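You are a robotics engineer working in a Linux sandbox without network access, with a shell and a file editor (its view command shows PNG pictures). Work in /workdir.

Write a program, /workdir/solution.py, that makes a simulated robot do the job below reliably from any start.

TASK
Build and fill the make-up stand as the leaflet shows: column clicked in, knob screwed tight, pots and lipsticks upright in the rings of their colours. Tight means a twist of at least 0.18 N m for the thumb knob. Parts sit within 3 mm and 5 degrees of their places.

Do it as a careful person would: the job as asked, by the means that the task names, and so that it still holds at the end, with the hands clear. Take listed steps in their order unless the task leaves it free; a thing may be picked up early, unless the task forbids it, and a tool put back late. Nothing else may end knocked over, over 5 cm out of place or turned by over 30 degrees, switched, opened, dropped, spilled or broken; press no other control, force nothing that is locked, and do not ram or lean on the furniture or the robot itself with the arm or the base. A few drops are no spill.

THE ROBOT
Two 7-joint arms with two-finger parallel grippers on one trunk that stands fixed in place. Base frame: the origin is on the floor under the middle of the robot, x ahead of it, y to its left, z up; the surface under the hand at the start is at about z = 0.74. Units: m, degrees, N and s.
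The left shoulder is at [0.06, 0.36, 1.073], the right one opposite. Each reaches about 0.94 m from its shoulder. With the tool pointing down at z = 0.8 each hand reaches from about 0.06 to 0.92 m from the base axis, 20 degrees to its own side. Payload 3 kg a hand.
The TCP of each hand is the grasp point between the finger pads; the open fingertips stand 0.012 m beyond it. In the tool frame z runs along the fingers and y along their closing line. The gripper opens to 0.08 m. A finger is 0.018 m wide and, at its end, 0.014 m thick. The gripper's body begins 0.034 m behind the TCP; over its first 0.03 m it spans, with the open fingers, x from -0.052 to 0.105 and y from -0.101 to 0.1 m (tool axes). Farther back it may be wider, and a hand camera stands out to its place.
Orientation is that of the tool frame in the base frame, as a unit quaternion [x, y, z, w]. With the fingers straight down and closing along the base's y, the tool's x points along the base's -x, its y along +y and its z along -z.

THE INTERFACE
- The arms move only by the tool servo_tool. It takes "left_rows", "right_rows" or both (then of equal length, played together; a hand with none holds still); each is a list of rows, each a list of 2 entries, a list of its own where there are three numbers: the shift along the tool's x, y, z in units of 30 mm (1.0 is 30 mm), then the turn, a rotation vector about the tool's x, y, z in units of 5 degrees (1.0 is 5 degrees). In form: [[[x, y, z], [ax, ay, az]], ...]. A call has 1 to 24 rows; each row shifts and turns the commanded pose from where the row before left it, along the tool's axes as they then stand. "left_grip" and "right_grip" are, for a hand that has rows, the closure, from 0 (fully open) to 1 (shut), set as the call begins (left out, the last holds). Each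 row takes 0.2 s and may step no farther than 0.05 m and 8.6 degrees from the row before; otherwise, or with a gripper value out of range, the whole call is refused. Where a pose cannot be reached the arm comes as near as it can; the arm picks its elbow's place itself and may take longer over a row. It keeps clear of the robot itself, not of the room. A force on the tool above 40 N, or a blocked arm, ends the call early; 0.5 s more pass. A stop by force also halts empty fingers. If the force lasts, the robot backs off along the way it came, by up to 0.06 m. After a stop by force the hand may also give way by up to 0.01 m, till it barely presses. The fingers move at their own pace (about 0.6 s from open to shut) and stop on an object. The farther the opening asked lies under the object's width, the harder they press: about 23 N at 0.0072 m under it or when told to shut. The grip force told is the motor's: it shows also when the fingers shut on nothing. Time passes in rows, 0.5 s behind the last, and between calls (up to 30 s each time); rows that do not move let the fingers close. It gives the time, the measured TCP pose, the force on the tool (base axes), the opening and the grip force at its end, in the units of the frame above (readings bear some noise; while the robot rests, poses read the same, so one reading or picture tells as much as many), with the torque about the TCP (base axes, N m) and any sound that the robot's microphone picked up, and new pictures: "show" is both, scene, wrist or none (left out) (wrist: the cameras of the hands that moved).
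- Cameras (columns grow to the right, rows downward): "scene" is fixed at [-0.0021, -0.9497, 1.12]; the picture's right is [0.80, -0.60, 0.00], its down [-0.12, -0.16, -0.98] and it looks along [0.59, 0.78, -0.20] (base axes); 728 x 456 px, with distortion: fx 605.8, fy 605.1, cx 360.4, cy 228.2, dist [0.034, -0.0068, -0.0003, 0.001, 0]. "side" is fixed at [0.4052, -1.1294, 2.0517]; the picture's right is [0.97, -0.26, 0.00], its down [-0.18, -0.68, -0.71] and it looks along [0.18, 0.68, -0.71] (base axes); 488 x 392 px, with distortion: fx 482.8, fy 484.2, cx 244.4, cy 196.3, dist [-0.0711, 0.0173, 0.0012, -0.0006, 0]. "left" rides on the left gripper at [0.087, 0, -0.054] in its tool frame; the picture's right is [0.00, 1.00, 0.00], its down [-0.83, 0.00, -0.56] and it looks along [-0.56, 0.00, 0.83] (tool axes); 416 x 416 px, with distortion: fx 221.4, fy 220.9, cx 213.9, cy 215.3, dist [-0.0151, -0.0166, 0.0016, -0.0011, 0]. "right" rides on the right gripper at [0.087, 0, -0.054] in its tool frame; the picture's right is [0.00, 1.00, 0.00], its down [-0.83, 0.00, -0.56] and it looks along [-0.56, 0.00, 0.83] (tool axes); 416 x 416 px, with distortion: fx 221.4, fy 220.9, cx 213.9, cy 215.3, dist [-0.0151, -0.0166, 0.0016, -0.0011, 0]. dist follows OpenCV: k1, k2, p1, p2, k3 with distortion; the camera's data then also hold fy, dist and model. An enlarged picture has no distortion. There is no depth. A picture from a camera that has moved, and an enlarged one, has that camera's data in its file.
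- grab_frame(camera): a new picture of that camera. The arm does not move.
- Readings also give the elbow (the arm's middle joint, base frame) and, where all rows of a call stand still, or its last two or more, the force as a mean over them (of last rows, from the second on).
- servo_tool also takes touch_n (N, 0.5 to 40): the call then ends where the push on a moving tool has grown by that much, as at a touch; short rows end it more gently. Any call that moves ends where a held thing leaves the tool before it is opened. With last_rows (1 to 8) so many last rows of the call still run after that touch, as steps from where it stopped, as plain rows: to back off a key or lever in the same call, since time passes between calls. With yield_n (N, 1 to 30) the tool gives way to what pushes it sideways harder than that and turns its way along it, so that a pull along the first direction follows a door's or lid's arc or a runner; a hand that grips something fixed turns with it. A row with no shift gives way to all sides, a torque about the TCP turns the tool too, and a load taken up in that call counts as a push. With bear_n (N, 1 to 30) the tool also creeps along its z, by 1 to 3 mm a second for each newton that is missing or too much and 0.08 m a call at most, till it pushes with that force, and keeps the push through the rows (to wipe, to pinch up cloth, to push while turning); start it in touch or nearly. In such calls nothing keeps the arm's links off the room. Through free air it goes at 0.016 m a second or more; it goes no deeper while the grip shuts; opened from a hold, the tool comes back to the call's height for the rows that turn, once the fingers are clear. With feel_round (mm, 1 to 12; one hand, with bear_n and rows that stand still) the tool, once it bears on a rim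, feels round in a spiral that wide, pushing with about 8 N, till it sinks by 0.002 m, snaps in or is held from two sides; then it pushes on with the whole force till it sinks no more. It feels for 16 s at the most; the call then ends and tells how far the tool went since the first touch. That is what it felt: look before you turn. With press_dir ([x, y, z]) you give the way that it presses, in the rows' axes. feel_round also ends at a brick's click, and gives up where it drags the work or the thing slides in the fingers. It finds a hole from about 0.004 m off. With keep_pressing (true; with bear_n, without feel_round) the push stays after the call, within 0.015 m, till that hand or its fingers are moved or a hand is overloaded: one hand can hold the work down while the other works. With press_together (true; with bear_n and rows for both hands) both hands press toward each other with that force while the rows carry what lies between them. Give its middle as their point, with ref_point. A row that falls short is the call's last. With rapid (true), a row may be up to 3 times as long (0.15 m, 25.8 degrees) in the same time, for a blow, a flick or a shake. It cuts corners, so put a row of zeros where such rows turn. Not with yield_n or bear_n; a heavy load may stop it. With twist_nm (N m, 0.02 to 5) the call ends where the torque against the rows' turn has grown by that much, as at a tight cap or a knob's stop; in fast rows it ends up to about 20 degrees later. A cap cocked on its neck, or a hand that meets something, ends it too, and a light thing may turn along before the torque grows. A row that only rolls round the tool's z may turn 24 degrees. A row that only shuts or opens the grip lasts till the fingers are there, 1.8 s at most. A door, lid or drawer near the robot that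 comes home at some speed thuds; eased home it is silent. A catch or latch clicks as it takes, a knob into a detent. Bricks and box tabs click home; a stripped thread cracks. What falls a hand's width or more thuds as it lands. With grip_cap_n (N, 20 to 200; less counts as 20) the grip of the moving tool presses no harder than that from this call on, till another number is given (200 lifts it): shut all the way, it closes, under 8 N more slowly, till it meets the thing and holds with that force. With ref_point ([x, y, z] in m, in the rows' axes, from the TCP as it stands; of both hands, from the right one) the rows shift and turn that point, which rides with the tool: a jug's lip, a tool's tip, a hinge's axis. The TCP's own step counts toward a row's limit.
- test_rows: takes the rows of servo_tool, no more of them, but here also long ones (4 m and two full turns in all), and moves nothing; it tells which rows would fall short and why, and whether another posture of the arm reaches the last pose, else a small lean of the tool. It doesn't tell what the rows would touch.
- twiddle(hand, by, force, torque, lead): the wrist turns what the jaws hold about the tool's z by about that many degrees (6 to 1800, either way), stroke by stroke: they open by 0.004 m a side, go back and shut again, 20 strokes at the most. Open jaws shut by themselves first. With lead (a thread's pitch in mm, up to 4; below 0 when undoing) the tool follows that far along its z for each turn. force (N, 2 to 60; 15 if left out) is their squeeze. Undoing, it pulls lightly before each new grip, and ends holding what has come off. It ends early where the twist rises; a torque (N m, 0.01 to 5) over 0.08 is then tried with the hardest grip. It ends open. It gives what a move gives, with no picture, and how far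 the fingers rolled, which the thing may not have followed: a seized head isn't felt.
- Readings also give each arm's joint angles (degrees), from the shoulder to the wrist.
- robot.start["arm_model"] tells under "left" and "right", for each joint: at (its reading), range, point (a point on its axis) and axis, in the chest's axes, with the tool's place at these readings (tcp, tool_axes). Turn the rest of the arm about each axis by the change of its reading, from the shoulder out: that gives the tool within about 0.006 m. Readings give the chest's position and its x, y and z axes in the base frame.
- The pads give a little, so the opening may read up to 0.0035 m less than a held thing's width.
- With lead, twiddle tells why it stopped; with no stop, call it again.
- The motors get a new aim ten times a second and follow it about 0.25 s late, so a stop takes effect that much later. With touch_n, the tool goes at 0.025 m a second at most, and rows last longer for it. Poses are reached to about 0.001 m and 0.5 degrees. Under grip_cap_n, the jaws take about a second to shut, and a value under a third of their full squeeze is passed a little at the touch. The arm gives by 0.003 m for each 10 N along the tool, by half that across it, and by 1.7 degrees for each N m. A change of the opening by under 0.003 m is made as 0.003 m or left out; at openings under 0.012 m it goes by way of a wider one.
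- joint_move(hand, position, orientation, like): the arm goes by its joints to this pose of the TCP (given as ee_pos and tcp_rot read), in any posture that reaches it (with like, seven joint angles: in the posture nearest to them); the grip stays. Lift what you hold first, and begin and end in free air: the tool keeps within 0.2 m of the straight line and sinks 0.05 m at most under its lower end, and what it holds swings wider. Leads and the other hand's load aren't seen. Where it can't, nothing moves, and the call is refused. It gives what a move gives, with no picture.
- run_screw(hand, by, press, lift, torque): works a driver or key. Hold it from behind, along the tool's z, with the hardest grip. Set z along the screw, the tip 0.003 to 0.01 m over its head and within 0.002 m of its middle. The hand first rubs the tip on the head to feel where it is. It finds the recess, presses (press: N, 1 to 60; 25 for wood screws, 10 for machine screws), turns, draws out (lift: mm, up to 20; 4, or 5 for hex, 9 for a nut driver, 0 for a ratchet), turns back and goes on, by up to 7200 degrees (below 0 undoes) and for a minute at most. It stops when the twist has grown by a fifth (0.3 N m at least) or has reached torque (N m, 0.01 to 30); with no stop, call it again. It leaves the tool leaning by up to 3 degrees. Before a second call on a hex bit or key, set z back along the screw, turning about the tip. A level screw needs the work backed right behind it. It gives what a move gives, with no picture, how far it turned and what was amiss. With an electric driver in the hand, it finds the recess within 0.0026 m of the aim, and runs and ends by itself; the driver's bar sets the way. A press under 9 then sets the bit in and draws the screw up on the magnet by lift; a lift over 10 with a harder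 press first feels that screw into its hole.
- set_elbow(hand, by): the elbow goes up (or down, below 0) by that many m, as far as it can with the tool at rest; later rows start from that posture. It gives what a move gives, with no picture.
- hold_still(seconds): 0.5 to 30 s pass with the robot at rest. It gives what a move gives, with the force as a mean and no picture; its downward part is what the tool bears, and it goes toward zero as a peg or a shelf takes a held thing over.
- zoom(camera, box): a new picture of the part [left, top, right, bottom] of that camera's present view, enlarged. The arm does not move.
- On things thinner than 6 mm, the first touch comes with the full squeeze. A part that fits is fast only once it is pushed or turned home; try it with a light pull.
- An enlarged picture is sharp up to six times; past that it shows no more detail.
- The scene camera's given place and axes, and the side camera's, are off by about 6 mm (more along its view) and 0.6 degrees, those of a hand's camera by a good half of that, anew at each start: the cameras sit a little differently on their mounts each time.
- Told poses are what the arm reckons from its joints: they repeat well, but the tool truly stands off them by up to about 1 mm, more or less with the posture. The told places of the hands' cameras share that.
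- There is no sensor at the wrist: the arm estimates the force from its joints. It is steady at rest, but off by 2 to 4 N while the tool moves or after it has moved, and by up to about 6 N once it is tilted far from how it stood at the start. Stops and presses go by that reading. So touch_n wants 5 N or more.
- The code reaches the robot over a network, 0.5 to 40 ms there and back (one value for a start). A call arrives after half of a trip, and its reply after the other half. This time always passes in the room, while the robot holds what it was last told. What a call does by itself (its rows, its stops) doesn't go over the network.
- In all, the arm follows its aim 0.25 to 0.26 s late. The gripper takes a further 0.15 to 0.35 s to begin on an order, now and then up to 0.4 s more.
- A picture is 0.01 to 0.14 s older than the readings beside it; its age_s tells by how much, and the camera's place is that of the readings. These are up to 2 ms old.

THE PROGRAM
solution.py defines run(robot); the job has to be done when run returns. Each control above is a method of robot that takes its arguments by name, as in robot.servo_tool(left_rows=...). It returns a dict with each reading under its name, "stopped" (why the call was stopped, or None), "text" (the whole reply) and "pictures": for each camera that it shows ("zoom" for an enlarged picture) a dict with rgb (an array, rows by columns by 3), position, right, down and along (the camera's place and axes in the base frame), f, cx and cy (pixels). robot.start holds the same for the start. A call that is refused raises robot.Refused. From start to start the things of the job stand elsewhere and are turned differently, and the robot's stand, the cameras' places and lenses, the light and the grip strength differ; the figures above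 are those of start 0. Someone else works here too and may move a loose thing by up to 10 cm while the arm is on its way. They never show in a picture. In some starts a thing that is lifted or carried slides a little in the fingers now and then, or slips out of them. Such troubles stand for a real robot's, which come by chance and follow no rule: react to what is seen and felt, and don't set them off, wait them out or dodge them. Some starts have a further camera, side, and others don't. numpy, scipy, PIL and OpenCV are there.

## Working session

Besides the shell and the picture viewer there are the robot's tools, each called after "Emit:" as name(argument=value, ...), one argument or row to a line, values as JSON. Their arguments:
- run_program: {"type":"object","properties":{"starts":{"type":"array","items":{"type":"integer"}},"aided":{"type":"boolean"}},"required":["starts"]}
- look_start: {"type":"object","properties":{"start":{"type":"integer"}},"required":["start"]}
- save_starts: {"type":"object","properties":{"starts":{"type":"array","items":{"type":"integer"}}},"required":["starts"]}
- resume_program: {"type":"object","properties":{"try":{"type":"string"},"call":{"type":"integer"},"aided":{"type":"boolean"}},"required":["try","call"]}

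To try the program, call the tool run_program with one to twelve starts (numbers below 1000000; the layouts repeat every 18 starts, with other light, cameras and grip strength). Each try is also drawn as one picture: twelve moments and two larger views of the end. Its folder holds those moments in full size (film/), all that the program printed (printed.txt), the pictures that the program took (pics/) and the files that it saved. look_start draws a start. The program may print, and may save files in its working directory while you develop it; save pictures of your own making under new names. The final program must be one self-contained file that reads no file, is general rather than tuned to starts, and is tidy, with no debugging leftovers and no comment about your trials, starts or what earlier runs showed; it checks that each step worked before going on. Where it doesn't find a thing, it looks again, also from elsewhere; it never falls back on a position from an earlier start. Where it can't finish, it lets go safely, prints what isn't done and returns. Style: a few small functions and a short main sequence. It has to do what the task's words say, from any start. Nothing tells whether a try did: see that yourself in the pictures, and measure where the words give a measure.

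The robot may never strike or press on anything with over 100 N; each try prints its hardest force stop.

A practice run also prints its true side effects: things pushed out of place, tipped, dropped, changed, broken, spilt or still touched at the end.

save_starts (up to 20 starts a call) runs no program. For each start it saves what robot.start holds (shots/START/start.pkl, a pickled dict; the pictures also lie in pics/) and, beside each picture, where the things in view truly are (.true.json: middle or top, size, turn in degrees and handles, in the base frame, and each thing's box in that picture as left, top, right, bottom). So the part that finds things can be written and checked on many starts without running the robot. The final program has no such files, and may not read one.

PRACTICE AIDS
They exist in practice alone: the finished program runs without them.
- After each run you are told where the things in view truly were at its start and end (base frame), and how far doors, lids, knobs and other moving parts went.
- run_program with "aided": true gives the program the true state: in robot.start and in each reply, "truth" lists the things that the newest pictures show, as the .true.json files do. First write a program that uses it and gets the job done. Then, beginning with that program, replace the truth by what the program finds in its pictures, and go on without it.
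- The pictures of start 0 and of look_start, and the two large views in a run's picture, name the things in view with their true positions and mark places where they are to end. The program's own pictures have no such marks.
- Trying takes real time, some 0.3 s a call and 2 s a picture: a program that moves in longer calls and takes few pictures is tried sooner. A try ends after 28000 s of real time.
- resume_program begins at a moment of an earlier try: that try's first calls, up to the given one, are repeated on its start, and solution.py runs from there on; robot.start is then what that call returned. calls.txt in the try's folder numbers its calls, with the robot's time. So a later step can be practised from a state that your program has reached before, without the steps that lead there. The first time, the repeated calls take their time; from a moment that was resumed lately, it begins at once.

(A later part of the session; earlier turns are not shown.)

```bash
cd /workdir && cat src/c_vision.py
```

```text
# ---------------------------------------------------------------- seeing

ANY = (-999, 999)
COLOURS = {                                        # ranges of hue, saturation and brightness
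    'green': ((85, 170), (0.30, 2), (0.08, 9)), 'pink': ((322, 368), (0.22, 0.66), (0.2, 9)),
    'red': ((345, 372), (0.68, 2), (0.1, 9)), 'orange': ((13, 30), (0.74, 2), (0.15, 9)),
    'purple': ((262, 335), (0.35, 2), (0.04, 0.7)), 'brass': ((34, 75), (0.70, 2), (0.06, 9)),
    'wood': ((25, 46), (0.33, 0.74), (0.2, 9)), 'tray': ((80, 190), (0.09, 0.4), (0.1, 0.6)),
    'white': (ANY, (-1, 0.27), (0.52, 9)), 'shade': ((-60, 65), (-1, 0.38), (0.15, 9)),
    'dark': (ANY, ANY, (-1, 0.42)), 'black': (ANY, ANY, (-1, 0.22))}


def sample(image, uv):
    uv = uv.astype(np.float32)
    return cv2.remap(image, uv[..., 0], uv[..., 1], cv2.INTER_LINEAR, borderMode=cv2.BORDER_REPLICATE)


class View:
    """An undistorted picture with its camera's pose and the things known to stand in the way."""

    def __init__(self, picture, camera, gain, screens=()):
        self.rgb = cv2.GaussianBlur(picture['rgb'] * np.float32(gain / 255), (0, 0), 0.6)
        self.hsv = cv2.split(cv2.cvtColor(self.rgb, cv2.COLOR_RGB2HSV))
        self.f, self.middle = picture['f'], np.array([picture['cx'], picture['cy']])
        self.camera, self.screens, self.maps = camera, list(screens), {}

    def colour(self, name):
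        """How well each pixel suits a colour, from 0 to 1."""
        if name == 'edge' and name not in self.maps:
            change = cv2.morphologyEx(self.rgb, cv2.MORPH_GRADIENT, np.ones((5, 5))).max(2)
            self.maps[name] = np.clip(change / (self.hsv[2] + 0.2) * 5 - 0.4, 0, 1)
        if name == 'plastic' and name not in self.maps:
            self.maps[name] = np.maximum(self.colour('white'), self.colour('shade'))
        if name not in self.maps:
            mid = np.mean(COLOURS[name][0])
            values = (self.hsv[0] - mid + 180) % 360 - 180 + mid, self.hsv[1], self.hsv[2]
            self.maps[name] = np.prod([np.clip(np.minimum(v - low, high - v) / soft + 0.5, 0, 1) for v, (low, high), soft
                                       in zip(values, COLOURS[name], (5, 0.1, 0.1))], axis=0, dtype=np.float32)
        return self.maps[name]

    def balance(self):
        """The gains that make the white things neutral and give the table its usual brightness."""
        bright = np.median(self.hsv[2][self.colour('wood') > 0.5])
        white = np.median(self.rgb[(self.hsv[1] < 0.27) & (self.hsv[2] > bright)], axis=0)
        gains = (white[0] / white) ** 0.7
        return gains * 0.64 / bright if np.isfinite(gains).all() else 1.0

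    def project(self, points):
        local = apply(inv(self.camera), points)
        depth = np.maximum(local[..., 2], 1e-3)
        return local[..., :2] / depth[..., None] * self.f + self.middle, depth

    def paint(self, image, thing, solid, value):
        uv = self.project(apply(thing.pose, solid.corners))[0]
        cv2.fillConvexPoly(image, cv2.convexHull(uv.clip(-1e4, 1e4).astype(np.int32)), value)

    def unexplained(self, colour, things):
        """Like colour, but without what the things and the bare table account for."""
        expected = np.full_like(self.hsv[0], colour == 'wood')
        alike = (colour, 'white', None) if colour == 'plastic' else (colour,)
        for thing, solid in sorted(((t, s) for t in things for s in t.kind.solids), key=lambda pair: pair[1].colour in alike):
            self.paint(expected, thing, solid, float(solid.colour in alike))
        return self.colour(colour) * (1 - cv2.dilate(expected, np.ones((7, 7))))

    def sees(self, points, others, thing=None, solid=None):
        """Which points are in the picture and not hidden, except by that solid of that thing."""
        uv = self.project(points)[0]
        seen = ((uv > 3) & (uv < np.array(self.rgb.shape[1::-1]) - 4)).all(-1)
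        for other in others + self.screens if seen.any() else []:
            back = inv(other.pose)
            eye, local = apply(back, self.camera[:3, 3]), apply(back, points)
            for s in other.kind.solids:
                if s.planes is not None and not (s is solid and other is thing):
                    seen &= ~s.blocks(eye, local)
        return seen

    def outline(self, thing, solid, others):
        """Visible points of a solid's outline, with their outward normals in the picture."""
        corners = apply(thing.pose, solid.corners)
        uv = self.project(corners)[0]
        if len(corners) == 2:
            a, b = np.array([0]), np.array([1])
        else:
            a = cv2.convexHull(uv.astype(np.float32), returnPoints=False)[:, 0]
            b = np.roll(a, -1)
        sides = uv[b] - uv[a]
        length = norm(sides, axis=1) + 1e-9
        ends = np.cumsum(length)
        along = np.arange(1, ends[-1], max(3, ends[-1] / 150))
        k = np.searchsorted(ends, along)
        share = ((ends[k] - along) / length[k])[:, None]
        points = corners[a[k]] * share + corners[b[k]] * (1 - share)
        seen = self.sees(points, others, thing, solid)
        return points[seen], (sides[k][:, ::-1] * [1, -1] / length[k, None])[seen]

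    def edges(self, uv, normals, colour, reach):
        """Pixels along each normal to the edge at which the colour ends, and that edge's strength."""
        steps = np.arange(-reach - 2, reach + 2.1, 0.5)
        line = uv[:, None] + steps[:, None] * normals[:, None]
        across = (normals[:, ::-1] * [1, -1])[:, None]
        rgb, own = (sum(sample(image, line + k * across) for k in (-1, 0, 1)) / 3
                    for image in (self.rgb, self.colour(colour)))
        change = norm(rgb[:, 6:-2] - rgb[:, 2:-6], axis=2) / (norm(rgb[:, 4:-4], axis=2) + 0.2)
        inner, outer = own[:, :-8], own[:, 8:]
        gate = 0.04 + 0.16 * inner + 0.8 * np.maximum(inner - outer, 0)
        strength = np.minimum(change, 0.3 + 0.1 * change) * gate
        rows, best = np.arange(len(uv)), strength.argmax(1)
        window = np.clip(best[:, None] + np.arange(-2, 3), 1, change.shape[1] - 2)
        peak = window[rows, change[rows[:, None], window].argmax(1)]
        before, top, after = (change[rows, peak + k] for k in (-1, 0, 1))
        fine = np.clip(0.5 * (before - after) / np.minimum(before - 2 * top + after, -1e-6), -1, 1)
        return steps[peak + 4] + 0.5 * fine, strength[rows, best]


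def fit(group, views, shift, turn, others=(), search=6 * MM, frame=None):
    """Moves a group of things as one until their outlines lie on the edges in the views.

    shift (mm) and turn (degrees) say how far they may be off along and about the frame's axes.
    Returns the share of the visible outline that then has an edge; short sides count nearly as much as long ones.
    """
    frame = pose(group[0].corners().mean(0)) if frame is None else frame
    spread = np.r_[np.broadcast_to(shift, 3) * MM, np.radians(np.broadcast_to(turn, 3))]
    others = group + [o for o in others if o not in group and norm(o.pose[:2, 3] - frame[:2, 3]) < 0.15]
    prior, moved, match = np.diag(1 / np.maximum(spread, 1e-7) ** 2), np.zeros(6), 0.0
    for scale in (1, 1, 1, 0.5, 0.5, 0.25, 0.25, 0.1, 0.1, 0.1):
        H, g, hits, shares = prior.copy(), -prior @ moved, [], []
        for view, (thing, solid) in product(views, [(t, s) for t in group for s in t.kind.solids if s.colour]):
            points, normals = view.outline(thing, solid, others)
            if not len(points):
                continue
            uv, depth = view.project(points)
            pixel = depth.mean() / view.f
            reach = np.ceil(max(search * scale / pixel, 2.5))
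            offset, strength = view.edges(uv, normals, solid.colour, reach)
            slope = np.c_[normals * view.f, -((uv - view.middle) * normals).sum(1)] / depth[:, None]
            slope = slope @ view.camera[:3, :3].T @ frame[:3, :3]
            J = np.c_[slope, np.cross(apply(inv(frame), points), slope)]
            noise = max(reach / 4, 0.6)
            weight = np.clip(strength / 0.1, 0, 1) / (noise ** 2 + offset ** 2) / (4 + (0.3 * MM / pixel) ** 2)
            H += J.T @ (J * weight[:, None])
            g += J.T @ (weight * offset)
            hits.append(np.clip(strength / 0.05, 0, 1) * (abs(offset) < max(1.8, 0.5 * MM / pixel)))
            shares.append(1 / (6 + (normals @ normals.T > 0.94).sum(1)))
        if not hits:
            return 0.0
        step = np.linalg.solve(H, g)
        moved += step
        for thing in group:
            thing.pose = frame @ pose(step[:3], *np.degrees(step[:2:-1])) @ inv(frame) @ thing.pose
        match = np.average(np.concatenate(hits), weights=np.concatenate(shares))
    return match


def marked(thing, views, others):
    """How clearly the views show the band or stud where the thing's pose says it is."""
    if thing.kind.mark is None:
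        return 0
    rows, clarity = apply(thing.pose, thing.kind.mark), []
    outward = unit(thing.kind.mark[:, 4] * [1, 1, 0]) @ thing.pose[:3, :3].T
    for view in views:
        facing = (unit(view.camera[:3, 3] - rows[:, 4]) * outward).sum(1)
        seen = view.sees(rows[:, 4], [thing] + others) & (facing > max(0.8 * facing.max(), 0.15))
        if seen.any():
            tone = np.log(sample(view.rgb, view.project(rows[seen])[0]) + 0.05)
            clarity += list(((tone - tone[:, :1]) * (tone - tone[:, -1:])).sum(2).max(1).clip(0, 0.16) ** 0.5)
    return sum(clarity) / (len(clarity) + 1) / 0.4


def shown(thing, views, others):
    """How much of a thing's colour the views show where it should be."""
    values = [sample(view.colour(colour), view.project(at[None])[0])[0, view.sees(at, others)]
              for view in views for points, colour in thing.kind.core for at in [apply(thing.pose, points)]]
    return np.concatenate(values + [[0]]).mean()


def rest_fit(thing, views, others, search=6 * MM):
    """Fits a thing that keeps its lean and its height."""
    return fit([thing], views, (4, 4, 0.15), (0, 0, 6 * thing.kind.has_heading(thing.pose)), others, search)


def identify(thing, views, others):
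    """Fits a resting thing, also in the poses that look much the same, and keeps the best."""
    others = [o for o in others if o is not thing and norm(o.pose[:3, 3] - thing.pose[:3, 3]) < 0.15]
    trials = [Thing(thing.kind, T) for T in thing.pose @ np.array([pose()] + thing.kind.twins)
              if abs(T[2, :3]).max() > abs(thing.pose[2, :3]).max() - 0.01]
    matches = [rest_fit(trial, views, others) for trial in trials]
    merits = [match + marked(trial, views, others) - 0.25 * (trial.pose[2, 2] < -0.5) + 0.04 * (trial is trials[0])
              for match, trial in zip(matches, trials)]
    thing.pose = trials[np.argmax(merits)].pose
    return matches[np.argmax(merits)]


class Survey:
    """The table seen from above, merged from several views into maps of colour at any height."""
    CELL, PAD = 2 * MM, 125
    GRID = np.stack(np.meshgrid(np.arange(0.46, 1.08, CELL), np.arange(-0.58, 0.82, CELL), indexing='ij'), -1)

    def __init__(self, views):
        self.views, self.colour, self.layers, self.open = views, View.colour, {}, []
        for view in views:
            mask = np.zeros(view.rgb.shape[:2], np.float32)
            mask[2:-2, 2:-2] = 1
            for screen in view.screens:
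                for solid in screen.kind.solids:
                    view.paint(mask, screen, solid, 0)
            self.open.append(mask)
        wood = (self.average(pose((0, 0, TABLE)), np.zeros((1, 3)), 'wood') > 0.5).astype(np.uint8)
        patches = cv2.findContours(cv2.morphologyEx(wood, cv2.MORPH_OPEN, np.ones((4, 4))),
                                   cv2.RETR_EXTERNAL, cv2.CHAIN_APPROX_SIMPLE)[0]
        self.table = cv2.fillConvexPoly(wood * 0, cv2.convexHull(max(patches, key=cv2.contourArea)), 1)

    def without(self, things):
        """The same survey, blind to these things."""
        other = copy(self)
        other.layers, other.colour = {}, cache(lambda view, name: view.unexplained(name, things))
        return other

    @classmethod
    def cells(cls, points):
        indices = ((points[..., :2] - cls.GRID[0, 0]) / cls.CELL).round().astype(int)
        return tuple(np.moveaxis(indices.clip(0, np.array(cls.GRID.shape[:2]) - 1), -1, 0))

    def layer(self, colour, z):
        """For each cell, how well the views agree that this colour is there at this height."""
        key = colour, round(z / (3 * MM))
        if key not in self.layers:
            cells = np.array([[0, self.CELL, self.GRID[0, 0, 0]], [self.CELL, 0, self.GRID[0, 0, 1]],
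                              [0, 0, key[1] * 3 * MM], [0, 0, 1]])
            total, count = 0, 0.2
            for view, mask in zip(self.views, self.open):
                K = np.array([[view.f, 0, view.middle[0]], [0, view.f, view.middle[1]], [0, 0, 1]])
                warped = cv2.warpPerspective(np.dstack([self.colour(view, colour) * mask, mask]), K @ inv(view.camera)[:3] @ cells,
                                             self.GRID.shape[1::-1], flags=cv2.INTER_LINEAR | cv2.WARP_INVERSE_MAP)
                total, count = total + warped[..., 0], count + warped[..., 1]
            self.layers[key] = np.pad(total / count, self.PAD)
        return self.layers[key]

    def average(self, T, points, colour):
        rows, columns = self.GRID.shape[:2]
        total = np.zeros((rows, columns), np.float32)
        for x, y, z in apply(T, points):
            i, j = self.PAD + round(x / self.CELL), self.PAD + round(y / self.CELL)
            total += self.layer(colour, z)[i:i + rows, j:j + columns]
        return total / len(points)

    def score(self, kind, T):
        core = np.prod([self.average(T, *marks) + 0.02 for marks in kind.core], axis=0) ** (1 / len(kind.core))
        beside = [self.average(T, points, colour) for points, colour in kind.halo
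                  if len(kind.rests) == 1 or abs(T[2, :3] @ unit(points.mean(0) - kind.middle())) < 0.9]
        return core * (1 - np.max([0 * core] + beside, axis=0)) * self.table

    def guesses(self, kind, rest, count):
        """The likeliest poses of a kind of part that rests in that way and at that height, with their scores."""
        poses = [pose(yaw=yaw) @ rest for yaw in (range(-90, 90, 6) if kind.has_heading(rest) else [0])]
        scores = np.array([self.score(kind, T) for T in poses])
        best = scores.max(0)
        for _ in range(count):
            i, j = np.unravel_index(best.argmax(), best.shape)
            yield best[i, j], pose((*self.GRID[i, j], 0)) @ poses[scores[:, i, j].argmax()]
            best[norm(self.GRID - self.GRID[i, j], axis=-1) < 0.015] = -1
```

```bash
cd /workdir && cat src/d_hand.py src/e_scene.py
```

```text
# ---------------------------------------------------------------- the hands

DOWN = pose(pitch=180)
MOUNT = pose((0.087, 0, -0.0535), pitch=-34.2) @ pose(yaw=90)
HOVER = 0.08
WRIST_REACH, WRIST_TURN, WRIST_RADIUS = 0.7165, 150, 0.055


def hand_boxes(width):
    """The hand's bulk as ranges of x, y and z in mm. Each box has a twin at negative y."""
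    y = width / MM / 2
    return np.array([[(-9, 9), (y, y + 14), (-8, 12)], [(-10, 10), (y + 6, y + 21), (-16, -8)],
                     [(-11, 11), (y + 6, y + 27), (-35, -16)], [(-21, 21), (0, 102), (-104, -35)],
                     [(-52, -21), (0, 18), (-82, -39)], [(70, 105), (0, 14), (-82, -45)],
                     [(21, 70), (0, 6), (-104, -74)], [(-48, 48), (0, 80), (-260, -104)]])


@cache
def hand_points(width):
    return np.vstack([box(x, np.linspace(*y, 3) * side, z) for x, y, z in hand_boxes(width) for side in (1, -1)])


def pad_edges(width):
    edges = np.array([[(8.5, 10.3, 7.5), (8.5, 10.3, -4.7)], [(7.5, 8.85, -5.7), (-7.5, 8.85, -5.7)],
                      [(7.5, 3.8, 11), (7.5, 8.8, 11)], [(-8.5, 7.8, -5.7), (-8.5, 2.8, -5.7)]]) * MM
    edges[..., 1] += width / 2
    return Kind('pads', [Solid(e, 'black', False) for e in [*edges, *(edges * [1, -1, 1])[:, ::-1]]])


def standoff(tool):
    """Where a hand can rise and sink freely: with one finger under the part, that is farther back."""
    return tool @ pose((0, 0, -0.03 * (abs(tool[2, 1]) > 0.8)))


class Hand:
    def __init__(self, robot, side, scene):
        self.robot, self.side, self.scene = robot, side, scene
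        self.sign = 1 if side == 'left' else -1
        self.shoulder = np.array([0.06, 0.36 * self.sign, 1.073])
        self.mount, self.gain, self.sounds = MOUNT, 1.0, ''
        self.load, self.hold = None, None          # what it holds, and the tool's pose in that
        self.origin, self.held_width = None, 0     # the tool's pose and the opening when it took hold
        self.read(robot.start)

    def read(self, reply):
        self.pose = pose(reply[self.side + '_ee_pos'])
        self.pose[:3, :3] = Rotation.from_quat(reply[self.side + '_tcp_rot']).as_matrix()
        self.width, self.twist = reply[self.side + '_grip_width'], reply[self.side + '_wrist_torque'][2]
        self.joints = np.array(reply[self.side + '_joint angles'])
        if self.load:
            self.load.pose = self.pose @ inv(self.hold)
        return reply

    def wrist(self, tools):
        """For tool poses, the wrist's offset from the shoulder and the forearm's direction, with the elbow up."""
        z = tools[..., :3, 2]
        flange = tools[..., :3, 3] - 0.207 * z - self.shoulder
        forearm = flange * [1, 1, 0]
        for _ in range(4):
            wrist = flange - 0.088 * unit(forearm - (forearm * z).sum(-1, keepdims=True) * z)
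            reach = norm(wrist, axis=-1)
            slope = (np.arcsin(wrist[..., 2] / reach) - np.radians(12.1)
                     - np.arccos(np.minimum((reach ** 2 + 0.0476) / (0.7856 * reach), 1)))[..., None]
            forearm = unit(wrist * [1, 1, 0]) * np.cos(slope) + np.sin(slope) * [0, 0, 1]
        return wrist, forearm

    def reach(self, tools):
        return norm(self.wrist(tools)[0], axis=-1)

    def balls(self, tools):
        """For tool poses, the middles of some balls that fill the wrist and the forearm."""
        wrist, forearm = self.wrist(tools)
        across = 0.075 * unit(np.cross(forearm, tools[..., :3, 2]))
        return self.shoulder + np.stack([wrist + across, wrist - across] + [wrist - k * forearm for k in (0, 0.08, 0.16)], -2)

    def yaw(self, tools):
        """For tool poses, the middle of the hand's range about the vertical, and its turn from there."""
        R = tools @ DOWN
        middle = heading(tools[..., :3, 3] - self.shoulder) - 45 * self.sign
        return middle, wrapped(np.degrees(np.arctan2(R[..., 1, 0] - R[..., 0, 1], R[..., 0, 0] + R[..., 1, 1])) - middle)

    def strain(self, tools):
        """How awkward tool poses are for this arm; infinite where it can't take them."""
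        reach, turn = self.reach(tools), abs(self.yaw(tools)[1])
        cost = (np.maximum(reach - 0.69, 0) / 0.01) ** 2 + np.maximum(turn - 120, 0) / 20
        steep, on_edge = tools[..., 2, 2] < -0.55, abs(tools[..., 2, 1]) > 0.95
        return np.where((reach < WRIST_REACH) & (turn < np.where(steep, WRIST_TURN, 28 * on_edge)), cost, np.inf)

    def within_reach(self, tool):
        while self.reach(tool) > WRIST_REACH - 0.01:
            tool = pose(2 * MM * unit((self.shoulder - tool[:3, 3]) * [1, 1, 0])) @ tool
        return tool

    def follow(self, poses, **options):
        """Plays a list of close poses. Returns why it stopped early, or None."""
        steps = [inv(a) @ b for a, b in zip([self.pose] + poses, poses)]
        rows = [[(T[:3, 3] / 0.03).tolist(), (turn_of(T) / 5).tolist()] for T in steps]
        for k in range(0, len(rows), 24):
            reply = self.read(self.robot.servo_tool(**{self.side + '_rows': rows[k:k + 24]}, **options))
            self.sounds += reply['text'] if self.load else ''
            if reply['stopped']:
                return reply['stopped']
        return None

    def move(self, goal, step=0.02, **options):
        return self.follow(steps_between(self.pose, goal, step), **options)

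    def settle(self, goal):
        """Goes to a near pose as exactly as the arm can."""
        for _ in range(3):
            stopped = self.move(goal, 0.01)
            self.check_load()
            if stopped:
                raise Trouble(f'the {self.side} hand met something')
            if norm(self.pose[:3, 3] - goal[:3, 3]) < 0.3 * MM:
                break

    def lower(self, goal, beyond=4 * MM, force=7, slowly=5 * MM):
        """Goes down to the goal and a little beyond, until it touches. Returns the height left."""
        if self.pose[2, 3] < goal[2, 3] + slowly + MM or not self.move(raised(goal, slowly), 4 * MM, touch_n=force):
            self.move(raised(goal, -beyond), 1.3 * MM, touch_n=force)
        return self.pose[2, 3] - goal[2, 3]

    def lift(self, by=HOVER):
        self.follow(steps_between(self.pose, raised(self.pose, by / 4), 5 * MM)
                    + steps_between(raised(self.pose, by / 4), raised(self.pose, by), 0.015))

    def set_width(self, width):
        self.follow([self.pose] * 3, **{self.side + '_grip': float(np.clip(1 - width / OPEN, 0, 1))})

    def tuck_elbow(self):
        """Brings the elbow back over the line from shoulder to wrist, from which it drifts on every round trip."""
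        like = self.joints + self.joints[2] * np.array([1, 0, -1, 0, 0, 0, 0])
        with suppress(self.robot.Refused):
            self.read(self.robot.joint_move(hand=self.side, position=self.pose[:3, 3].tolist(), like=like.tolist(),
                                            orientation=Rotation.from_matrix(self.pose[:3, :3]).as_quat().tolist()))

    def route(self, goal):
        """Poses from here to the goal. The last joint stays inside its range, and a load keeps its lean."""
        start, end = (np.r_[T[:3, 3], sum(self.yaw(T))] for T in (self.pose, goal))
        first, last = (inv(pose(place[:3], place[3])) @ T for place, T in ((start, self.pose), (end, goal)))
        turn = abs(end[3] - start[3]) + norm(turn_of(inv(first) @ last))
        shares = np.linspace(0, 1, 2 + int(max(norm(end[:3] - start[:3]) / 0.03, turn / 7.5)))
        places = start + shares[:, None] * (end - start)
        return np.array([self.within_reach(pose(p[:3], p[3]) @ between(first, last, s)) for p, s in zip(places, shares)])

    def travel(self, goal):
        """Goes up, across over all that stands in the way, and down."""
        route = self.route(goal)
        needs = maximum_filter(route[:, 2, 3] + self.scene.obstacles(self.load).rise(self, route), 3)
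        route[:, 2, 3] = np.minimum(np.maximum.accumulate(needs), np.maximum.accumulate(needs[::-1])[::-1])
        route = [self.within_reach(T) for T in route]
        if not self.load and abs(self.joints[2]) > 20 and not self.move(route[0], 0.035):
            self.tuck_elbow()
        corners = [self.pose, *route, goal]
        stopped = self.follow([T for a, b in zip(corners, corners[1:]) for T in steps_between(a, b, 0.035, 8)])
        self.check_load()
        if stopped or norm(self.pose[:3, 3] - goal[:3, 3]) > 0.015:
            raise Trouble(f'the {self.side} hand did not get there')

    def park(self):
        rest = pose((0.45, 0.46 * self.sign, 1.08)) @ DOWN
        if norm(self.pose - rest) > 0.05:
            self.travel(rest)

    def check_load(self):
        if self.load and self.width < self.held_width - 2 * MM:
            name, self.load = self.load.kind.name, None
            raise Trouble(f'the {name} has slipped out of the fingers')

    def release(self):
        self.load = None
        self.set_width(self.width + 12 * MM)
        self.move(standoff(self.pose), 5 * MM)
        self.lift()

    def let_go(self):
        """Puts back what the hand still holds, and withdraws it upward."""
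        self.follow([self.pose])
        with suppress(Trouble):
            self.check_load()
            if self.load:
                self.travel(raised(self.origin, 0.03))
        if self.load:
            self.lower(raised(self.pose, self.origin[2, 3] - self.pose[2, 3]))
        if self.pose[2, 3] < TABLE + 0.24:
            self.release()
        self.load = None

    def sink(self, goal, play):
        """Lowers the held part into a hole, feeling round where it catches. Returns whether it is down."""
        for _ in range(2):
            if self.lower(goal, slowly=0.05) < play:
                return True
            self.check_load()
            self.follow([self.pose] * 2, bear_n=8, feel_round=4, press_dir=(-self.pose[2, :3]).tolist())
            goal = raised(self.pose, goal[2, 3] - self.pose[2, 3])
        return self.lower(goal, slowly=0.05) < play

    def click(self):
        for force in (15, 26, 34, 34):
            self.lower(self.pose, 12 * MM, force)
            if 'snap' in self.sounds:
                return
        raise Trouble('the column does not click in')

    def screw(self, height):
        """Runs the held knob down its thread, to that height of the tool, and makes sure it is tight."""
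        self.load = None
        for _ in range(5):
            if self.read(self.robot.twiddle(hand=self.side, by=1080, force=20, torque=0.25, lead=1.25))['stopped']:
                break
        self.set_width(0)
        slack = self.twist
        for _ in range(20):
            self.follow([self.pose @ pose(yaw=2)] * 4)
            if self.twist - slack > 0.28 and self.pose[2, 3] < height + 6 * MM:
                return
        raise Trouble('the knob does not get tight')

    def zoom(self, points=None):
        """A picture that frames the points, or a wide one."""
        frame = [28, 0, 388, 360]
        if points is not None:
            local = apply(inv(self.pose @ self.mount), points)
            uv = (local[:, :2] / np.maximum(local[:, 2:], 0.02) * 221 + 211).clip(0, 416)
            half = np.clip(np.ptp(uv, axis=0).max() / 2 * 1.12 + 12, 35, 208)
            middle = ((uv.min(0) + uv.max(0)) / 2).clip(half, 416 - half)
            frame = [*(middle - half).tolist(), *(middle + half).tolist()]
        return self.robot.zoom(camera=self.side, box=frame)['pictures']['zoom']

    def look(self, points=None):
        bulk = [Solid(box(x, np.array(y) * side, z)) for x, y, z in hand_boxes(self.width)[:3] for side in (1, -1)]
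        bulk.append(Solid(box((-21, 21), (-102, 102), (-50, -35))))
        return View(self.zoom(points), self.pose @ self.mount, self.gain, [Thing(Kind('hand', bulk), self.pose)])

    def calibrate(self):
        """Finds how the camera truly sits on the hand, from the finger pads in its picture."""
        views = [View(self.zoom(apply(self.pose, box((-12, 12), (34 * side, 58 * side), (-10, 14)))), MOUNT, 1.0)
                 for side in (1, -1)]
        trials = [Thing(pad_edges(self.width), pose(at)) for at in box((-4, 4), (-4, 4), (-5, 5))]
        for pads in trials:
            fit([pads], views, 4, 0.05, search=5 * MM)
        best = max(trials, key=lambda pads: fit([pads], views, 4, 0.5, search=1 * MM, frame=MOUNT))
        self.mount = inv(best.pose) @ MOUNT

    def survey(self, count):
        """Views of the stand and of this hand's half of the table, from other places at each count."""
        views, (dx, dy) = [], ((0, 0), (0.05, -0.04), (-0.05, -0.08))[count % 3]
        self.set_width(OPEN)
        for x, y in ((0.66, 0.06), (0.72, 0.25), (0.68, 0.42)):
            self.travel(pose((x + dx, y * self.sign + 0.05 + dy, 1.05)) @ DOWN)
            if not views:
                self.gain = self.gain * self.look().balance()
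                views += [self.look(self.scene.outline())] if self.scene.base else []
            views.append(self.look())
        self.park()
        return views


# ---------------------------------------------------------------- the scene

@cache
def surface(kind):
    """Points all over a part, close enough that no piece of the hand slips between them."""
    points = []
    for solid in kind.solids:
        points.append(solid.corners[::1 + len(solid.corners) // 100])
        if solid.planes is not None:
            low, high = solid.corners.min(0), solid.corners.max(0)
            grid = np.array(list(product(*(np.linspace(a, b, 2 * int((b - a) / (16 * MM)) + 3) for a, b in zip(low, high)))))
            points.append(grid[abs(solid.depth_outside(grid) + 3 * MM) < 3.1 * MM])
    return np.vstack(points)


def overlaps(thing, others):
    """Whether a thing would take up room that another one fills."""
    for other in [o for o in others if o.kind not in TRAYS]:
        points = apply(inv(other.pose) @ thing.pose, surface(thing.kind))
        depth = np.min([s.depth_outside(points) for s in other.kind.solids if s.planes is not None], axis=0)
        if (depth < 2 * MM).mean() > 0.06:
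            return True
    return False


def clearance(tool, width, cloud):
    """The hand's least distance from a cloud of points."""
    boxes = (hand_boxes(width) * MM).astype(np.float32)
    local = (cloud - tool[:3, 3].astype(np.float32)) @ tool[:3, :3].astype(np.float32)
    local[:, 1] = abs(local[:, 1])
    local = local[(local[:, 2] < 0.025) & (local[:, 1] < 0.115) & (abs(local[:, 0] - 0.026) < 0.092)]
    return norm(np.maximum(abs(local[:, None] - boxes.mean(2)) - np.ptp(boxes, axis=2) / 2, 0), axis=2).min(initial=1)


class Obstacles:
    """What a hand has to keep clear of: the things, the table top, and the wall at its left end."""

    def __init__(self, things, table, floor, near):
        cloud = np.vstack([[0, 0, 0]] + [apply(t.pose, surface(t.kind)) for t in things]).astype(np.float32)
        self.cloud, self.tree = cloud[norm(cloud[:, :2] - near[:2], axis=1) < 0.25], KDTree(cloud)
        self.front, self.wall, self.floor = table[:, 0].min(), table[:, 1].max() + 0.02, floor - 2 * MM

    def to_furniture(self, points):
        return np.minimum(np.maximum(points[..., 2] - self.floor, self.front - points[..., 0]), self.wall - points[..., 1])

    def gap(self, tool, balls, width):
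        """How near hand and wrist come to anything."""
        gap = min(self.to_furniture(apply(tool, hand_points(width))).min(),
                  np.minimum(self.to_furniture(balls), self.tree.query(balls, distance_upper_bound=0.07)[0]).min() - WRIST_RADIUS)
        return min(gap, clearance(tool, width, self.cloud)) if gap > 0 else gap

    def best_place(self, hand, places, hold, opening):
        """Of several poses of a part, the one that suits a hold best, and what that costs."""
        tools = places @ hold
        costs, balls, best = hand.strain(tools), hand.balls(tools), (np.inf, places[0])
        for k in np.argsort(costs):
            if costs[k] < best[0] and (gap := self.gap(tools[k], balls[k], opening)) > 2.5 * MM:
                best = min(best, (costs[k] + (max(12 * MM - gap, 0) / (4 * MM)) ** 2, places[k]), key=lambda pair: pair[0])
        return best

    def rise(self, hand, tools):
        """How far each tool pose has to rise for hand, wrist and load to pass well over everything."""
        relief = np.full(Survey.GRID.shape[:2], TABLE + (0.08 if hand.load else 0.22))
        np.maximum.at(relief, Survey.cells(self.tree.data), self.tree.data[:, 2])
        relief = maximum_filter(relief, 33) + 0.02
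        bulk = np.vstack([hand_points(round(hand.width, 2))] + ([apply(inv(hand.hold), surface(hand.load.kind))] if hand.load else []))
        points = np.concatenate([[apply(T, bulk) for T in tools], hand.balls(tools) - [0, 0, WRIST_RADIUS]], axis=1)
        return (relief[Survey.cells(points)] - points[..., 2]).max(1).clip(0)


class Scene:
    """What is where: the loose things, the base, and the seats on it that are filled."""

    def __init__(self):
        self.loose, self.base, self.filled, self.first_views = [], None, [], []
        self.table = np.ones(Survey.GRID.shape[:2], np.uint8)

    def place(self, seat):
        return self.base.pose @ seat.pose

    def open_seats(self, seats=SEATS):
        return [seat for seat in seats if seat not in self.filled]

    def things(self, but=None):
        built = [self.base] + [Thing(seat.kind, self.place(seat)) for seat in self.filled if seat is not but]
        return [t for t in built + self.loose if t and t is not but]

    def marks(self):
        """The parts by which the stand is measured."""
        built = [t for t in self.things() if t not in self.loose]
        return [t for t in built if t.kind is DECK] or [t for t in built if t.kind in (BASE, COLUMN)]

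    def outline(self):
        return np.vstack([t.corners() for t in self.things() if t not in self.loose])

    def floor(self, point):
        """The height of the table or tray at a point."""
        in_tray = any((abs(apply(inv(t.pose), point)) < t.kind.solids[0].corners.max(0))[:2].all()
                      for t in self.loose if t.kind in TRAYS)
        return TRAY if in_tray else TABLE

    def obstacles(self, but, near=np.zeros(3)):
        return Obstacles(self.things(but), Survey.GRID[self.table > 0], self.floor(near), near)

    def room(self, but, area):
        """For each cell of an area, how far it is to the nearest thing or edge."""
        free = area.copy()
        for thing in self.things(but):
            cv2.fillConvexPoly(free, cv2.convexHull(np.int32(Survey.cells(thing.corners())[::-1]).T.copy()), 0)
        return cv2.distanceTransform(free, cv2.DIST_L2, 5) * Survey.CELL

    def merit(self, thing, match, views):
        """How believable a find is. A divider stands only in its tray; where one lies, there was no such outline at first."""
        merit, stands = match + 0.4 * shown(thing, views, self.things()), abs(thing.pose[2, 2]) > 0.9
        if thing.kind is not DIVIDER:
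            return merit - 0.08 * (not stands)
        if stands:
            return merit - 0.5 * (self.floor(thing.middle()) == TABLE)
        return merit - 0.6 * fit([replace(thing)], self.first_views, 0.5, 0, search=2 * MM)

    def resting(self, survey, kind, count):
        """Finds of a kind that stand or lie level on the table or a tray, with their merits."""
        for rest in kind.rests:
            for score, T in survey.guesses(kind, raised(rest, (TABLE + TRAY) / 2), 4 * count + 2):
                floor = TABLE if kind in TRAYS else self.floor(apply(T, kind.middle()))
                thing = Thing(kind, raised(T, floor - (TABLE + TRAY) / 2))
                if score > 0.1 and not overlaps(thing, self.things()):
                    match = identify(thing, survey.views, self.things())
                    yield from [(self.merit(thing, match, survey.views), thing)] * bool(match > SEEN)

    def fallen(self, survey, kind):
        """Finds of a kind that lie anyhow, on or against other things, with their merits."""
        others = self.things()
        strays = survey.without(others)
        guesses = [guess for rest in kind.rests for height in (5, 20, 35, 55, 85, 110, 125)
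                   for guess in strays.guesses(kind, raised(rest, TABLE + height * MM), 1)]
        for _, T in sorted(guesses, key=lambda guess: -guess[0])[:3]:
            middle = pose(apply(T, kind.middle()))
            for yaw, lean in [(0, 0), *product((0, 90, 180, 270), (25,)), *product((45, 135, 225, 315), (50,))]:
                thing = Thing(kind, middle @ pose(yaw=yaw, pitch=lean) @ pose(yaw=-yaw) @ inv(middle) @ T)
                for shift, turn in ((12, 25), (4, 8)):
                    match = fit([thing], survey.views, shift, turn, others, 1.3 * shift * MM)
                if match > SEEN and thing.corners()[:, 2].min() > TABLE - 4 * MM:
                    yield self.merit(thing, match, survey.views) - 0.1, thing

    def adopt(self, finds, count, least=0.0):
        """Adds the best finds to the loose things, up to a count. Returns how many are still missing."""
        for merit, thing in sorted(finds, key=lambda find: -find[0]):
            if count and merit > least and not overlaps(thing, self.things()):
                self.loose.append(thing)
                count -= 1
        return count

    def find(self, survey, kind, count, anyhow=False):
        """Adds up to so many loose things of a kind that the survey shows."""
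        finds = list(self.resting(survey, kind, count)) if count > 0 else []
        count = self.adopt(finds, count, SURE)
        while count > 0 and anyhow:
            finds += self.fallen(survey, kind)
            if self.adopt(finds, 1):
                break
            count -= 1
        self.adopt(finds, count)

    def fit_stand(self, views, search=6 * MM):
        marks = self.marks()
        others = [t for t in self.things() if not any(t.kind is m.kind for m in marks) or t in self.loose]
        base = inv(marks[0].pose) @ self.base.pose
        match = fit(marks, views, (4, 4, 1), (0, 0, 4), others, search)
        self.base.pose = marks[0].pose @ base
        return match

    def find_stand(self, survey):
        """Finds the stand where it was last seen, or else wherever the survey shows it."""
        self.base = self.base or Thing(BASE, pose((0, 0, TABLE)) @ BASE.rests[0])
        last = self.base.pose
        if self.fit_stand(survey.views, 12 * MM) > 0.5:
            return
        mark, trials = self.marks()[0], []
        for T in [last] + [T for _, T in survey.guesses(mark.kind, pose((0, 0, mark.pose[2, 3])), 3)]:
            like = min(T @ BASE.likes, key=lambda T: norm(T[:2, :2] - last[:2, :2]))
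            self.base.pose = raised(like, TABLE + BASE_FLOOR * MM - T[2, 3])
            trials.append((self.fit_stand(survey.views, 10 * MM), self.base.pose))
        match, self.base.pose = max(trials, key=lambda trial: trial[0])
        if match < SEEN:
            raise Trouble('the stand is not to be seen')

    def inspect(self, seat, views):
        """Fits a part in or on its seat. Returns it, whether it is there and whether it is right down."""
        trials = [Thing(seat.kind, raised(self.place(seat), height * MM)) for height in (0, 8, 16)]
        matches = [fit([trial], views, (0.7, 0.7, 4), (2, 2, 0), self.things(seat), 5 * MM) - 0.1 * (trial is not trials[0])
                   for trial in trials]
        thing = trials[np.argmax(matches)]
        there = max(matches) * shown(thing, views, self.things(seat)) > 0.2
        return thing, there, (thing.corners() - Thing(seat.kind, self.place(seat)).corners())[:, 2].max() < 5 * MM

    def check_seats(self, stage, views):
        """Sees which seats of a step are filled. A part that is not right down or not yet fast counts as loose."""
        for seat in stage:
            thing, there, down = self.inspect(seat, views)
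            done = there and down and seat.kind not in (COLUMN, KNOB)
            self.filled = [s for s in self.filled if s is not seat] + [seat] * bool(done)
            self.loose += [thing] * bool(there and not done)

    def update(self, survey):
        self.loose, self.table, self.first_views = [], survey.table, self.first_views or survey.views
        stage = next(stage for stage in STAGES if self.open_seats(stage))
        for kind in (*TRAYS, LEAFLET):
            self.find(survey, kind, 1)
        self.find_stand(survey)
        self.check_seats(stage, survey.views)
        for kind in (DECK, COLUMN, KNOB, *POTS.values(), *STICKS.values(), DIVIDER):
            missing = sum(s.kind is kind for s in self.open_seats()) - sum(t.kind is kind for t in self.loose)
            self.find(survey, kind, missing, survey.views is not self.first_views and any(s.kind is kind for s in stage))


# ---------------------------------------------------------------- the choice of holds

@cache
def grips_of(kind):
    """Those grips in which the open hand stays clear of the part itself."""
    return [g for g in kind.grips if clearance(g.approach, g.opening, surface(kind)) > 2 * MM]


@dataclass
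class Plan:
    cost: float
    hand: Hand
    thing: Thing
    grip: Grip
    start: np.ndarray                              # the pose of the thing in which the grip is meant
    goal: np.ndarray = None

    def landing(self, obstacles, hold):
        """The cost of putting the thing at its goal with a hold, and the best of its like poses there."""
        return obstacles.best_place(self.hand, self.goal @ self.thing.kind.likes, hold, self.grip.width + 12 * MM)


class Planner:
    def __init__(self, scene, hands):
        self.scene, self.hands, self.mishaps = scene, hands, Counter()

    def pickups(self, thing, rough=False):
        """The ways in which a hand can take a thing, cheapest first."""
        obstacles, plans = self.scene.obstacles(thing, thing.middle()), []
        for hand, grip in product(self.hands, [g for g in grips_of(thing.kind) if rough or not g.rough]):
            cost, start = obstacles.best_place(hand, thing.pose @ thing.kind.likes, grip.approach, grip.opening)
            if np.isfinite(cost):
                plans.append(Plan(cost + grip.cost + 3 * self.mishaps[grip], hand, thing, grip, start))
        return sorted(plans, key=lambda plan: plan.cost)

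    def complete(self, pickups, goal):
        """The cheapest of the pickups with which the thing can also be put at the goal, or None."""
        best, obstacles = None, pickups and self.scene.obstacles(pickups[0].thing, goal[:3, 3])
        for plan in pickups:
            if best and plan.cost > best.cost:
                break
            plan = replace(plan, goal=goal)
            plan.cost += plan.landing(obstacles, plan.grip.hold)[0]
            if plan.cost < (best.cost if best else np.inf):
                best = plan
        return best

    def free_places(self, thing, rest):
        """The poses in which a thing could rest on the bare table, and the cost of their narrowness.

        A flat divider has to overhang the front edge, where the fingers can take it by its faces.
        """
        area, spots = self.scene.table, Survey.GRID[::10, ::10].reshape(-1, 2)
        front, wall = Survey.GRID[area > 0][:, 0].min(), Survey.GRID[area > 0][:, 1].max()
        spots = spots[spots[:, 1] < wall - 0.16]
        yaws = range(0, 360, 20) if thing.kind.has_heading(rest) else [0]
        if thing.kind is DIVIDER:
            area, spots, yaws = np.ones_like(area), [(front + 0.01, y) for y in np.arange(-0.4, 0.4, 0.01)], (-105, -90, -75)
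        room, turned = self.scene.room(thing, area), [pose((0, 0, TABLE), yaw) @ rest for yaw in yaws]
        gaps = np.array([room[Survey.cells(np.array(spots)[:, None] + apply(T, surface(thing.kind)[::4])[:, :2])].min(1)
                         for T in turned])
        places = np.array([pose((*spots[j], 0)) @ turned[i] for i, j in np.argwhere(gaps > 0.02)]).reshape(-1, 4, 4)
        return places, 60 * np.maximum(0.07 - gaps[gaps > 0.02], 0)

    def staging(self, thing, goal, twice=False):
        """A plan that puts a thing down on the bare table, from where it can be taken for the goal; or None.

        With twice, it is enough that the thing can be put down once more from there.
        """
        kind, start, plans = thing.kind, thing.pose, []
        rest = kind.rests[int(twice and start[2, 2] < 0.9 and not kind.has_heading(pose()))]
        pickups, (places, narrow) = self.pickups(thing, rough=True)[:60], self.free_places(thing, rest)
        if not pickups or not len(places):
            return None
        obstacles, likes = self.scene.obstacles(thing, goal[:3, 3]), places[:, None] @ kind.likes[::1 + len(kind.likes) // 24]
        onward = [Plan(g.cost, hand, thing, g, None, goal) for hand in self.hands for g in grips_of(kind) if twice or not g.rough]
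        onward = onward if twice else [replace(p, cost=p.cost + p.landing(obstacles, p.grip.hold)[0]) for p in onward]
        guess = narrow + sum(np.min([p.cost + p.hand.strain(likes @ p.grip.hold).min(1) for p in options], axis=0)
                             for options in (pickups, onward))
        order = np.argsort(guess)[:np.isfinite(guess).sum()]
        for k in order[:140:7] if twice else order[:200]:
            firsts = [self.complete(pickups, places[k] @ pose(yaw=yaw)) for yaw in ((0, 90) if kind is COLUMN else (0,))]
            thing.pose = places[k]
            second = any(firsts) and (self.staging(thing, goal) if twice else self.complete(self.pickups(thing), goal))
            thing.pose = start
            plans += [replace(first, cost=first.cost + second.cost + narrow[k]) for first in firsts if first and second]
            if len(plans) >= (4 if twice else 12):
                break
        return min(plans, key=lambda plan: plan.cost, default=None)
```

```bash
cd /workdir && cat src/f_job.py
```

```text
# ---------------------------------------------------------------- the job

BASE_YAW = 57                                      # at this turn the left hand reaches all four grooves


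class Job:
    def __init__(self, robot):
        self.scene, self.surveys, self.grip = Scene(), 0, None
        self.hands = [Hand(robot, side, self.scene) for side in ('left', 'right')]
        self.planner = Planner(self.scene, self.hands)
        for hand in self.hands:
            hand.calibrate()

    def use(self, hand):
        for other in self.hands:
            if other is not hand:
                other.park()
        return hand

    def survey(self):
        """Looks over the whole table and finds the stand and all that is not built in yet."""
        self.surveys += 1
        self.scene.update(Survey([view for hand in self.hands for view in self.use(hand).survey(self.surveys - 1)]))

    def recover(self):
        self.planner.mishaps[self.grip] += 1
        self.grip = None
        for hand in self.hands:
            hand.let_go()

    def measure(self, hand, thing):
        """Measures a resting thing from where the hand is."""
        if identify(thing, [hand.look(thing.corners())], self.scene.things(thing)) < SEEN:
            raise Trouble(f'the {thing.kind.name} is not where it was')

    def measure_stand(self, hand):
        view = hand.look(np.vstack([t.corners() for t in self.scene.marks()]))
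        if all(self.scene.fit_stand([view], search * MM) < SEEN for search in (6, 15)):
            raise Trouble('the stand is not where it was')
        return view

    def measure_load(self, hand, turns=(0,)):
        """Measures how the held part sits between the fingers, allowing for a slide."""
        load = hand.load
        hand.check_load()
        view, others, trials = hand.look(load.corners()), self.scene.things(load), []
        for yaw, (drop, slip, penalty) in product(turns, ((0, 2, 0), (5, 2, 0.05), (10, 2, 0.05), (15, 2, 0.05), (0, 8, 0.08))):
            trial = Thing(load.kind, raised(load.pose, -drop * MM) @ pose(yaw=yaw))
            match = fit([trial], [view], (slip / 3, 0.3, slip), (0.5, slip, 0.5), others, 2 * slip * MM, hand.pose)
            trials.append((match - penalty, trial.pose))
        match, T = max(trials, key=lambda trial: trial[0])
        if match < SEEN:
            raise Trouble(f'the {load.kind.name} has shifted in the fingers')
        load.pose, hand.hold = T, inv(T) @ hand.pose

    def approach(self, plan):
        """Goes over a part and measures it. Returns whether it lies much as the plan has it."""
        hand, thing, before = self.use(plan.hand), plan.thing, plan.thing.pose
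        self.grip = plan.grip
        hand.set_width(plan.grip.opening)
        hand.travel(raised(standoff(plan.start @ plan.grip.approach), HOVER))
        self.measure(hand, thing)
        plan.start = thing.pose @ inv(before) @ plan.start
        return norm(turn_of(inv(before) @ thing.pose)) < 10

    def grasp(self, plan):
        hand, thing, grip = plan.hand, plan.thing, plan.grip
        tool = plan.start @ grip.approach
        hand.move(raised(standoff(tool), HOVER * 0.75))
        if hand.lower(standoff(tool), 0) > (5 if grip.rough else 2.5) * MM:
            raise Trouble(f'something is in the way to the {thing.kind.name}')
        if norm(standoff(tool) - tool) and hand.move(tool, 2 * MM, touch_n=7):
            raise Trouble(f'the fingers do not get round the {thing.kind.name}')
        hand.set_width(0)
        if not max(grip.width - 3.5 * MM, MM) < hand.width < grip.width + (22 if grip.rough else 1.5) * MM:
            raise Trouble(f'the fingers missed the {thing.kind.name}')
        hand.load, hand.hold, hand.origin = thing, grip.hold, hand.pose @ inv(grip.hold)
        hand.held_width, hand.sounds = min(hand.width, grip.width), ''

    def take(self, plan):
        """Picks a part up. Returns the turn, among its like poses, in which it can be put at its goal."""
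        hand, kind = plan.hand, plan.thing.kind
        self.grasp(plan)
        hand.lift()
        hand.check_load()
        if kind is COLUMN and not plan.grip.rough:
            self.measure_load(hand, (0, 90))
        cost, end = plan.landing(self.scene.obstacles(plan.thing, plan.goal[:3, 3]), hand.hold)
        if not np.isfinite(cost):
            raise Trouble(f'the {kind.name} sits badly in the hand')
        return inv(plan.goal) @ end

    def draw_base(self):
        """Slides the empty base by its rim to where both hands can work on it."""
        scene, base = self.scene, self.scene.base
        spots = Survey.GRID[scene.room(base, scene.table) > BASE_RADIUS * MM + 0.012]
        if scene.filled or not len(spots):
            return
        far = np.max([norm(spots - hand.shoulder[:2], axis=1) for hand in self.hands], axis=0)
        yaw = heading(base.pose[:3, 0])
        there = pose((*spots[far.argmin()], base.pose[2, 3]), yaw + (BASE_YAW - yaw + 45) % 90 - 45)
        obstacles = scene.obstacles(base, there[:3, 3])
        for plan in self.planner.pickups(base) if norm(there[:3, 3] - base.pose[:3, 3]) > 0.04 else []:
            hand, goal = plan.hand, there @ inv(base.pose) @ plan.start
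            if obstacles.best_place(hand, goal[None], plan.grip.hold, plan.grip.opening)[0] < 6 and self.approach(plan):
                self.grasp(plan)
                stopped = hand.move(goal @ inv(plan.start) @ hand.pose, 6 * MM)
                hand.release()
                if stopped:
                    raise Trouble('the base did not slide')
                self.measure_stand(hand)
                return

    def nudge(self, thing):
        """Draws one end of a lying part nearer, with the shut fingertips pressed on its top."""
        ends = apply(thing.pose, box([0], [0], (14, thing.kind.solids[0].corners[:, 2].max() / MM - 14)))
        hand, end = min(product(self.hands, ends), key=lambda pair: norm(pair[0].shoulder - pair[1]))
        bearing = heading(hand.shoulder - end)
        tool = pose((*end[:2], thing.corners()[:, 2].max() + 15 * MM), bearing) @ pose(pitch=220)
        if abs(thing.pose[2, 2]) > 0.5 or not np.isfinite(hand.strain(tool)):
            raise Trouble(f'the {thing.kind.name} is out of reach')
        self.use(hand).set_width(0)
        hand.travel(raised(tool, 0.05))
        before = thing.middle()
        self.measure(hand, thing)
        hand.lower(pose(thing.middle() - before) @ tool, 6 * MM, 9)
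        hand.move(pose(polar(0.03, bearing, -1 * MM)) @ hand.pose, 3 * MM)
        hand.lift()
        self.survey()

    def restage(self, thing, seat):
        """Brings a part to a free spot from which it can be taken in the way its seat needs."""
        goal = self.scene.place(seat)
        plan = self.planner.staging(thing, goal) or self.planner.staging(thing, goal, twice=True)
        if not plan:
            self.nudge(thing)
        elif self.approach(plan):
            hand, place = plan.hand, plan.goal @ self.take(plan)
            hand.travel(raised(place @ hand.hold, 0.03))
            if not thing.kind.has_heading(place):
                self.measure_load(hand)
            hand.lower(place @ hand.hold, slowly=0.015)
            hand.release()
            thing.pose = place
            if plan.grip.skew:
                self.survey()

    def align(self, hand, seat, tool):
        """Measures stand and held part from just over the seat."""
        self.measure_stand(hand)
        hand.settle(tool(seat.depth + 18 * MM))
        self.measure_load(hand)
        if seat.kind is not DECK:
            self.measure_stand(hand)

    def slot(self, hand, tool, yaw):
        """Slides a divider down the column's groove. To pass inside the rim, its foot leans on the groove's back."""
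        def at(height, out, lean):
            return tool(height * MM, pose((-52 * MM, 0, 0), yaw) @ pose(((12 + out) * MM, 0, 0), pitch=lean) @ pose((40 * MM, 0, 0)))

        hand.settle(at(COLUMN_TOP + 4, 2, 0))
        for *place, step in ((76, 2, 0, 1.5), (48, 2, 0, 4), (34, -1.5, 3, 2.5), (11, -3, 3, 1.5)):
            if hand.move(at(*place), step * MM, touch_n=7):
                break
        return hand.pose[2, 3] < at(14, -3, 3)[2, 3] and hand.lower(at(0, -2, 1), slowly=0.02) < 3 * MM

    def insert(self, plan, seat):
        """Takes a part and puts it in its seat, steering by the hand's camera and by touch."""
        turn, hand, scene = self.take(plan), plan.hand, self.scene

        def tool(height=0.0, offset=pose()):
            return raised(scene.place(seat) @ offset @ turn, height) @ hand.hold

        for attempt, yaw in enumerate((0, 0, 1.2, -1.2)):
            aside = pose((-0.08 if seat.kind is DECK else 0, 0, 0))
            (hand.settle if attempt else hand.travel)(tool(seat.depth + 0.03) @ aside)
            self.align(hand, seat, tool)
            if seat.kind is not DIVIDER:
                hand.settle(tool(seat.depth + 2 * MM))
            if self.slot(hand, tool, yaw) if seat.kind is DIVIDER else hand.sink(tool(), seat.play):
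                break
            self.measure_load(hand)
            if plan.thing.corners()[:, 2].max() < Thing(seat.kind, scene.place(seat)).corners()[:, 2].max() + seat.play:
                break
            hand.lift(tool(seat.depth + 0.03)[2, 3] - hand.pose[2, 3])
        else:
            raise Trouble(f'the {seat.kind.name} does not go in')
        hand.check_load()
        if seat.kind is COLUMN:
            hand.click()
        if seat.kind is KNOB:
            hand.screw(tool()[2, 3])
        hand.release()
        scene.loose.remove(plan.thing)
        scene.filled.append(seat)

    def confirm(self, hand, seat):
        """Checks from above that a part that was let go sits right down in its seat."""
        _, there, down = self.scene.inspect(seat, [self.measure_stand(hand)])
        if not (there and down):
            self.scene.filled.remove(seat)
            raise Trouble(f'the {seat.kind.name} is not in its seat')

    def fill(self, stage):
        """Fits the parts of one step of the leaflet, the easiest first."""
        scene, planner = self.scene, self.planner
        for _ in range(3 * len(stage) + 5):
            seats = scene.open_seats(stage)
            if not seats:
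                return
            parts = [t for t in scene.loose if any(t.kind is seat.kind for seat in seats)]
            if not parts:
                raise Trouble(f'the {seats[0].kind.name} is not to be seen')
            plans = [(plan, seat) for thing in parts for pickups in [planner.pickups(thing)] for seat in seats
                     if seat.kind is thing.kind and (plan := planner.complete(pickups, scene.place(seat)))]
            plan, seat = min(plans, key=lambda pair: pair[0].cost, default=(None, None))
            if not plan:
                self.restage(parts[0], next(seat for seat in seats if seat.kind is parts[0].kind))
            elif self.approach(plan):
                self.insert(plan, seat)
                if len(stage) > 1:
                    self.confirm(plan.hand, seat)
        raise Trouble(f'the {seats[0].kind.name} cannot be taken as its seat needs')


def run(robot):
    job = Job(robot)
    for _ in range(20):
        try:
            job.survey()
            job.draw_base()
            for stage in STAGES:
                job.fill(stage)
            break
        except (Trouble, robot.Refused) as trouble:
            print(f'Looking again: {trouble}.')
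            job.recover()
    for hand in job.hands:
        with suppress(Trouble):
            hand.park()
    left = ', '.join(seat.kind.name for seat in job.scene.open_seats())
    print(f'Not done: {left}.' if left else 'The stand is built and filled.')
```

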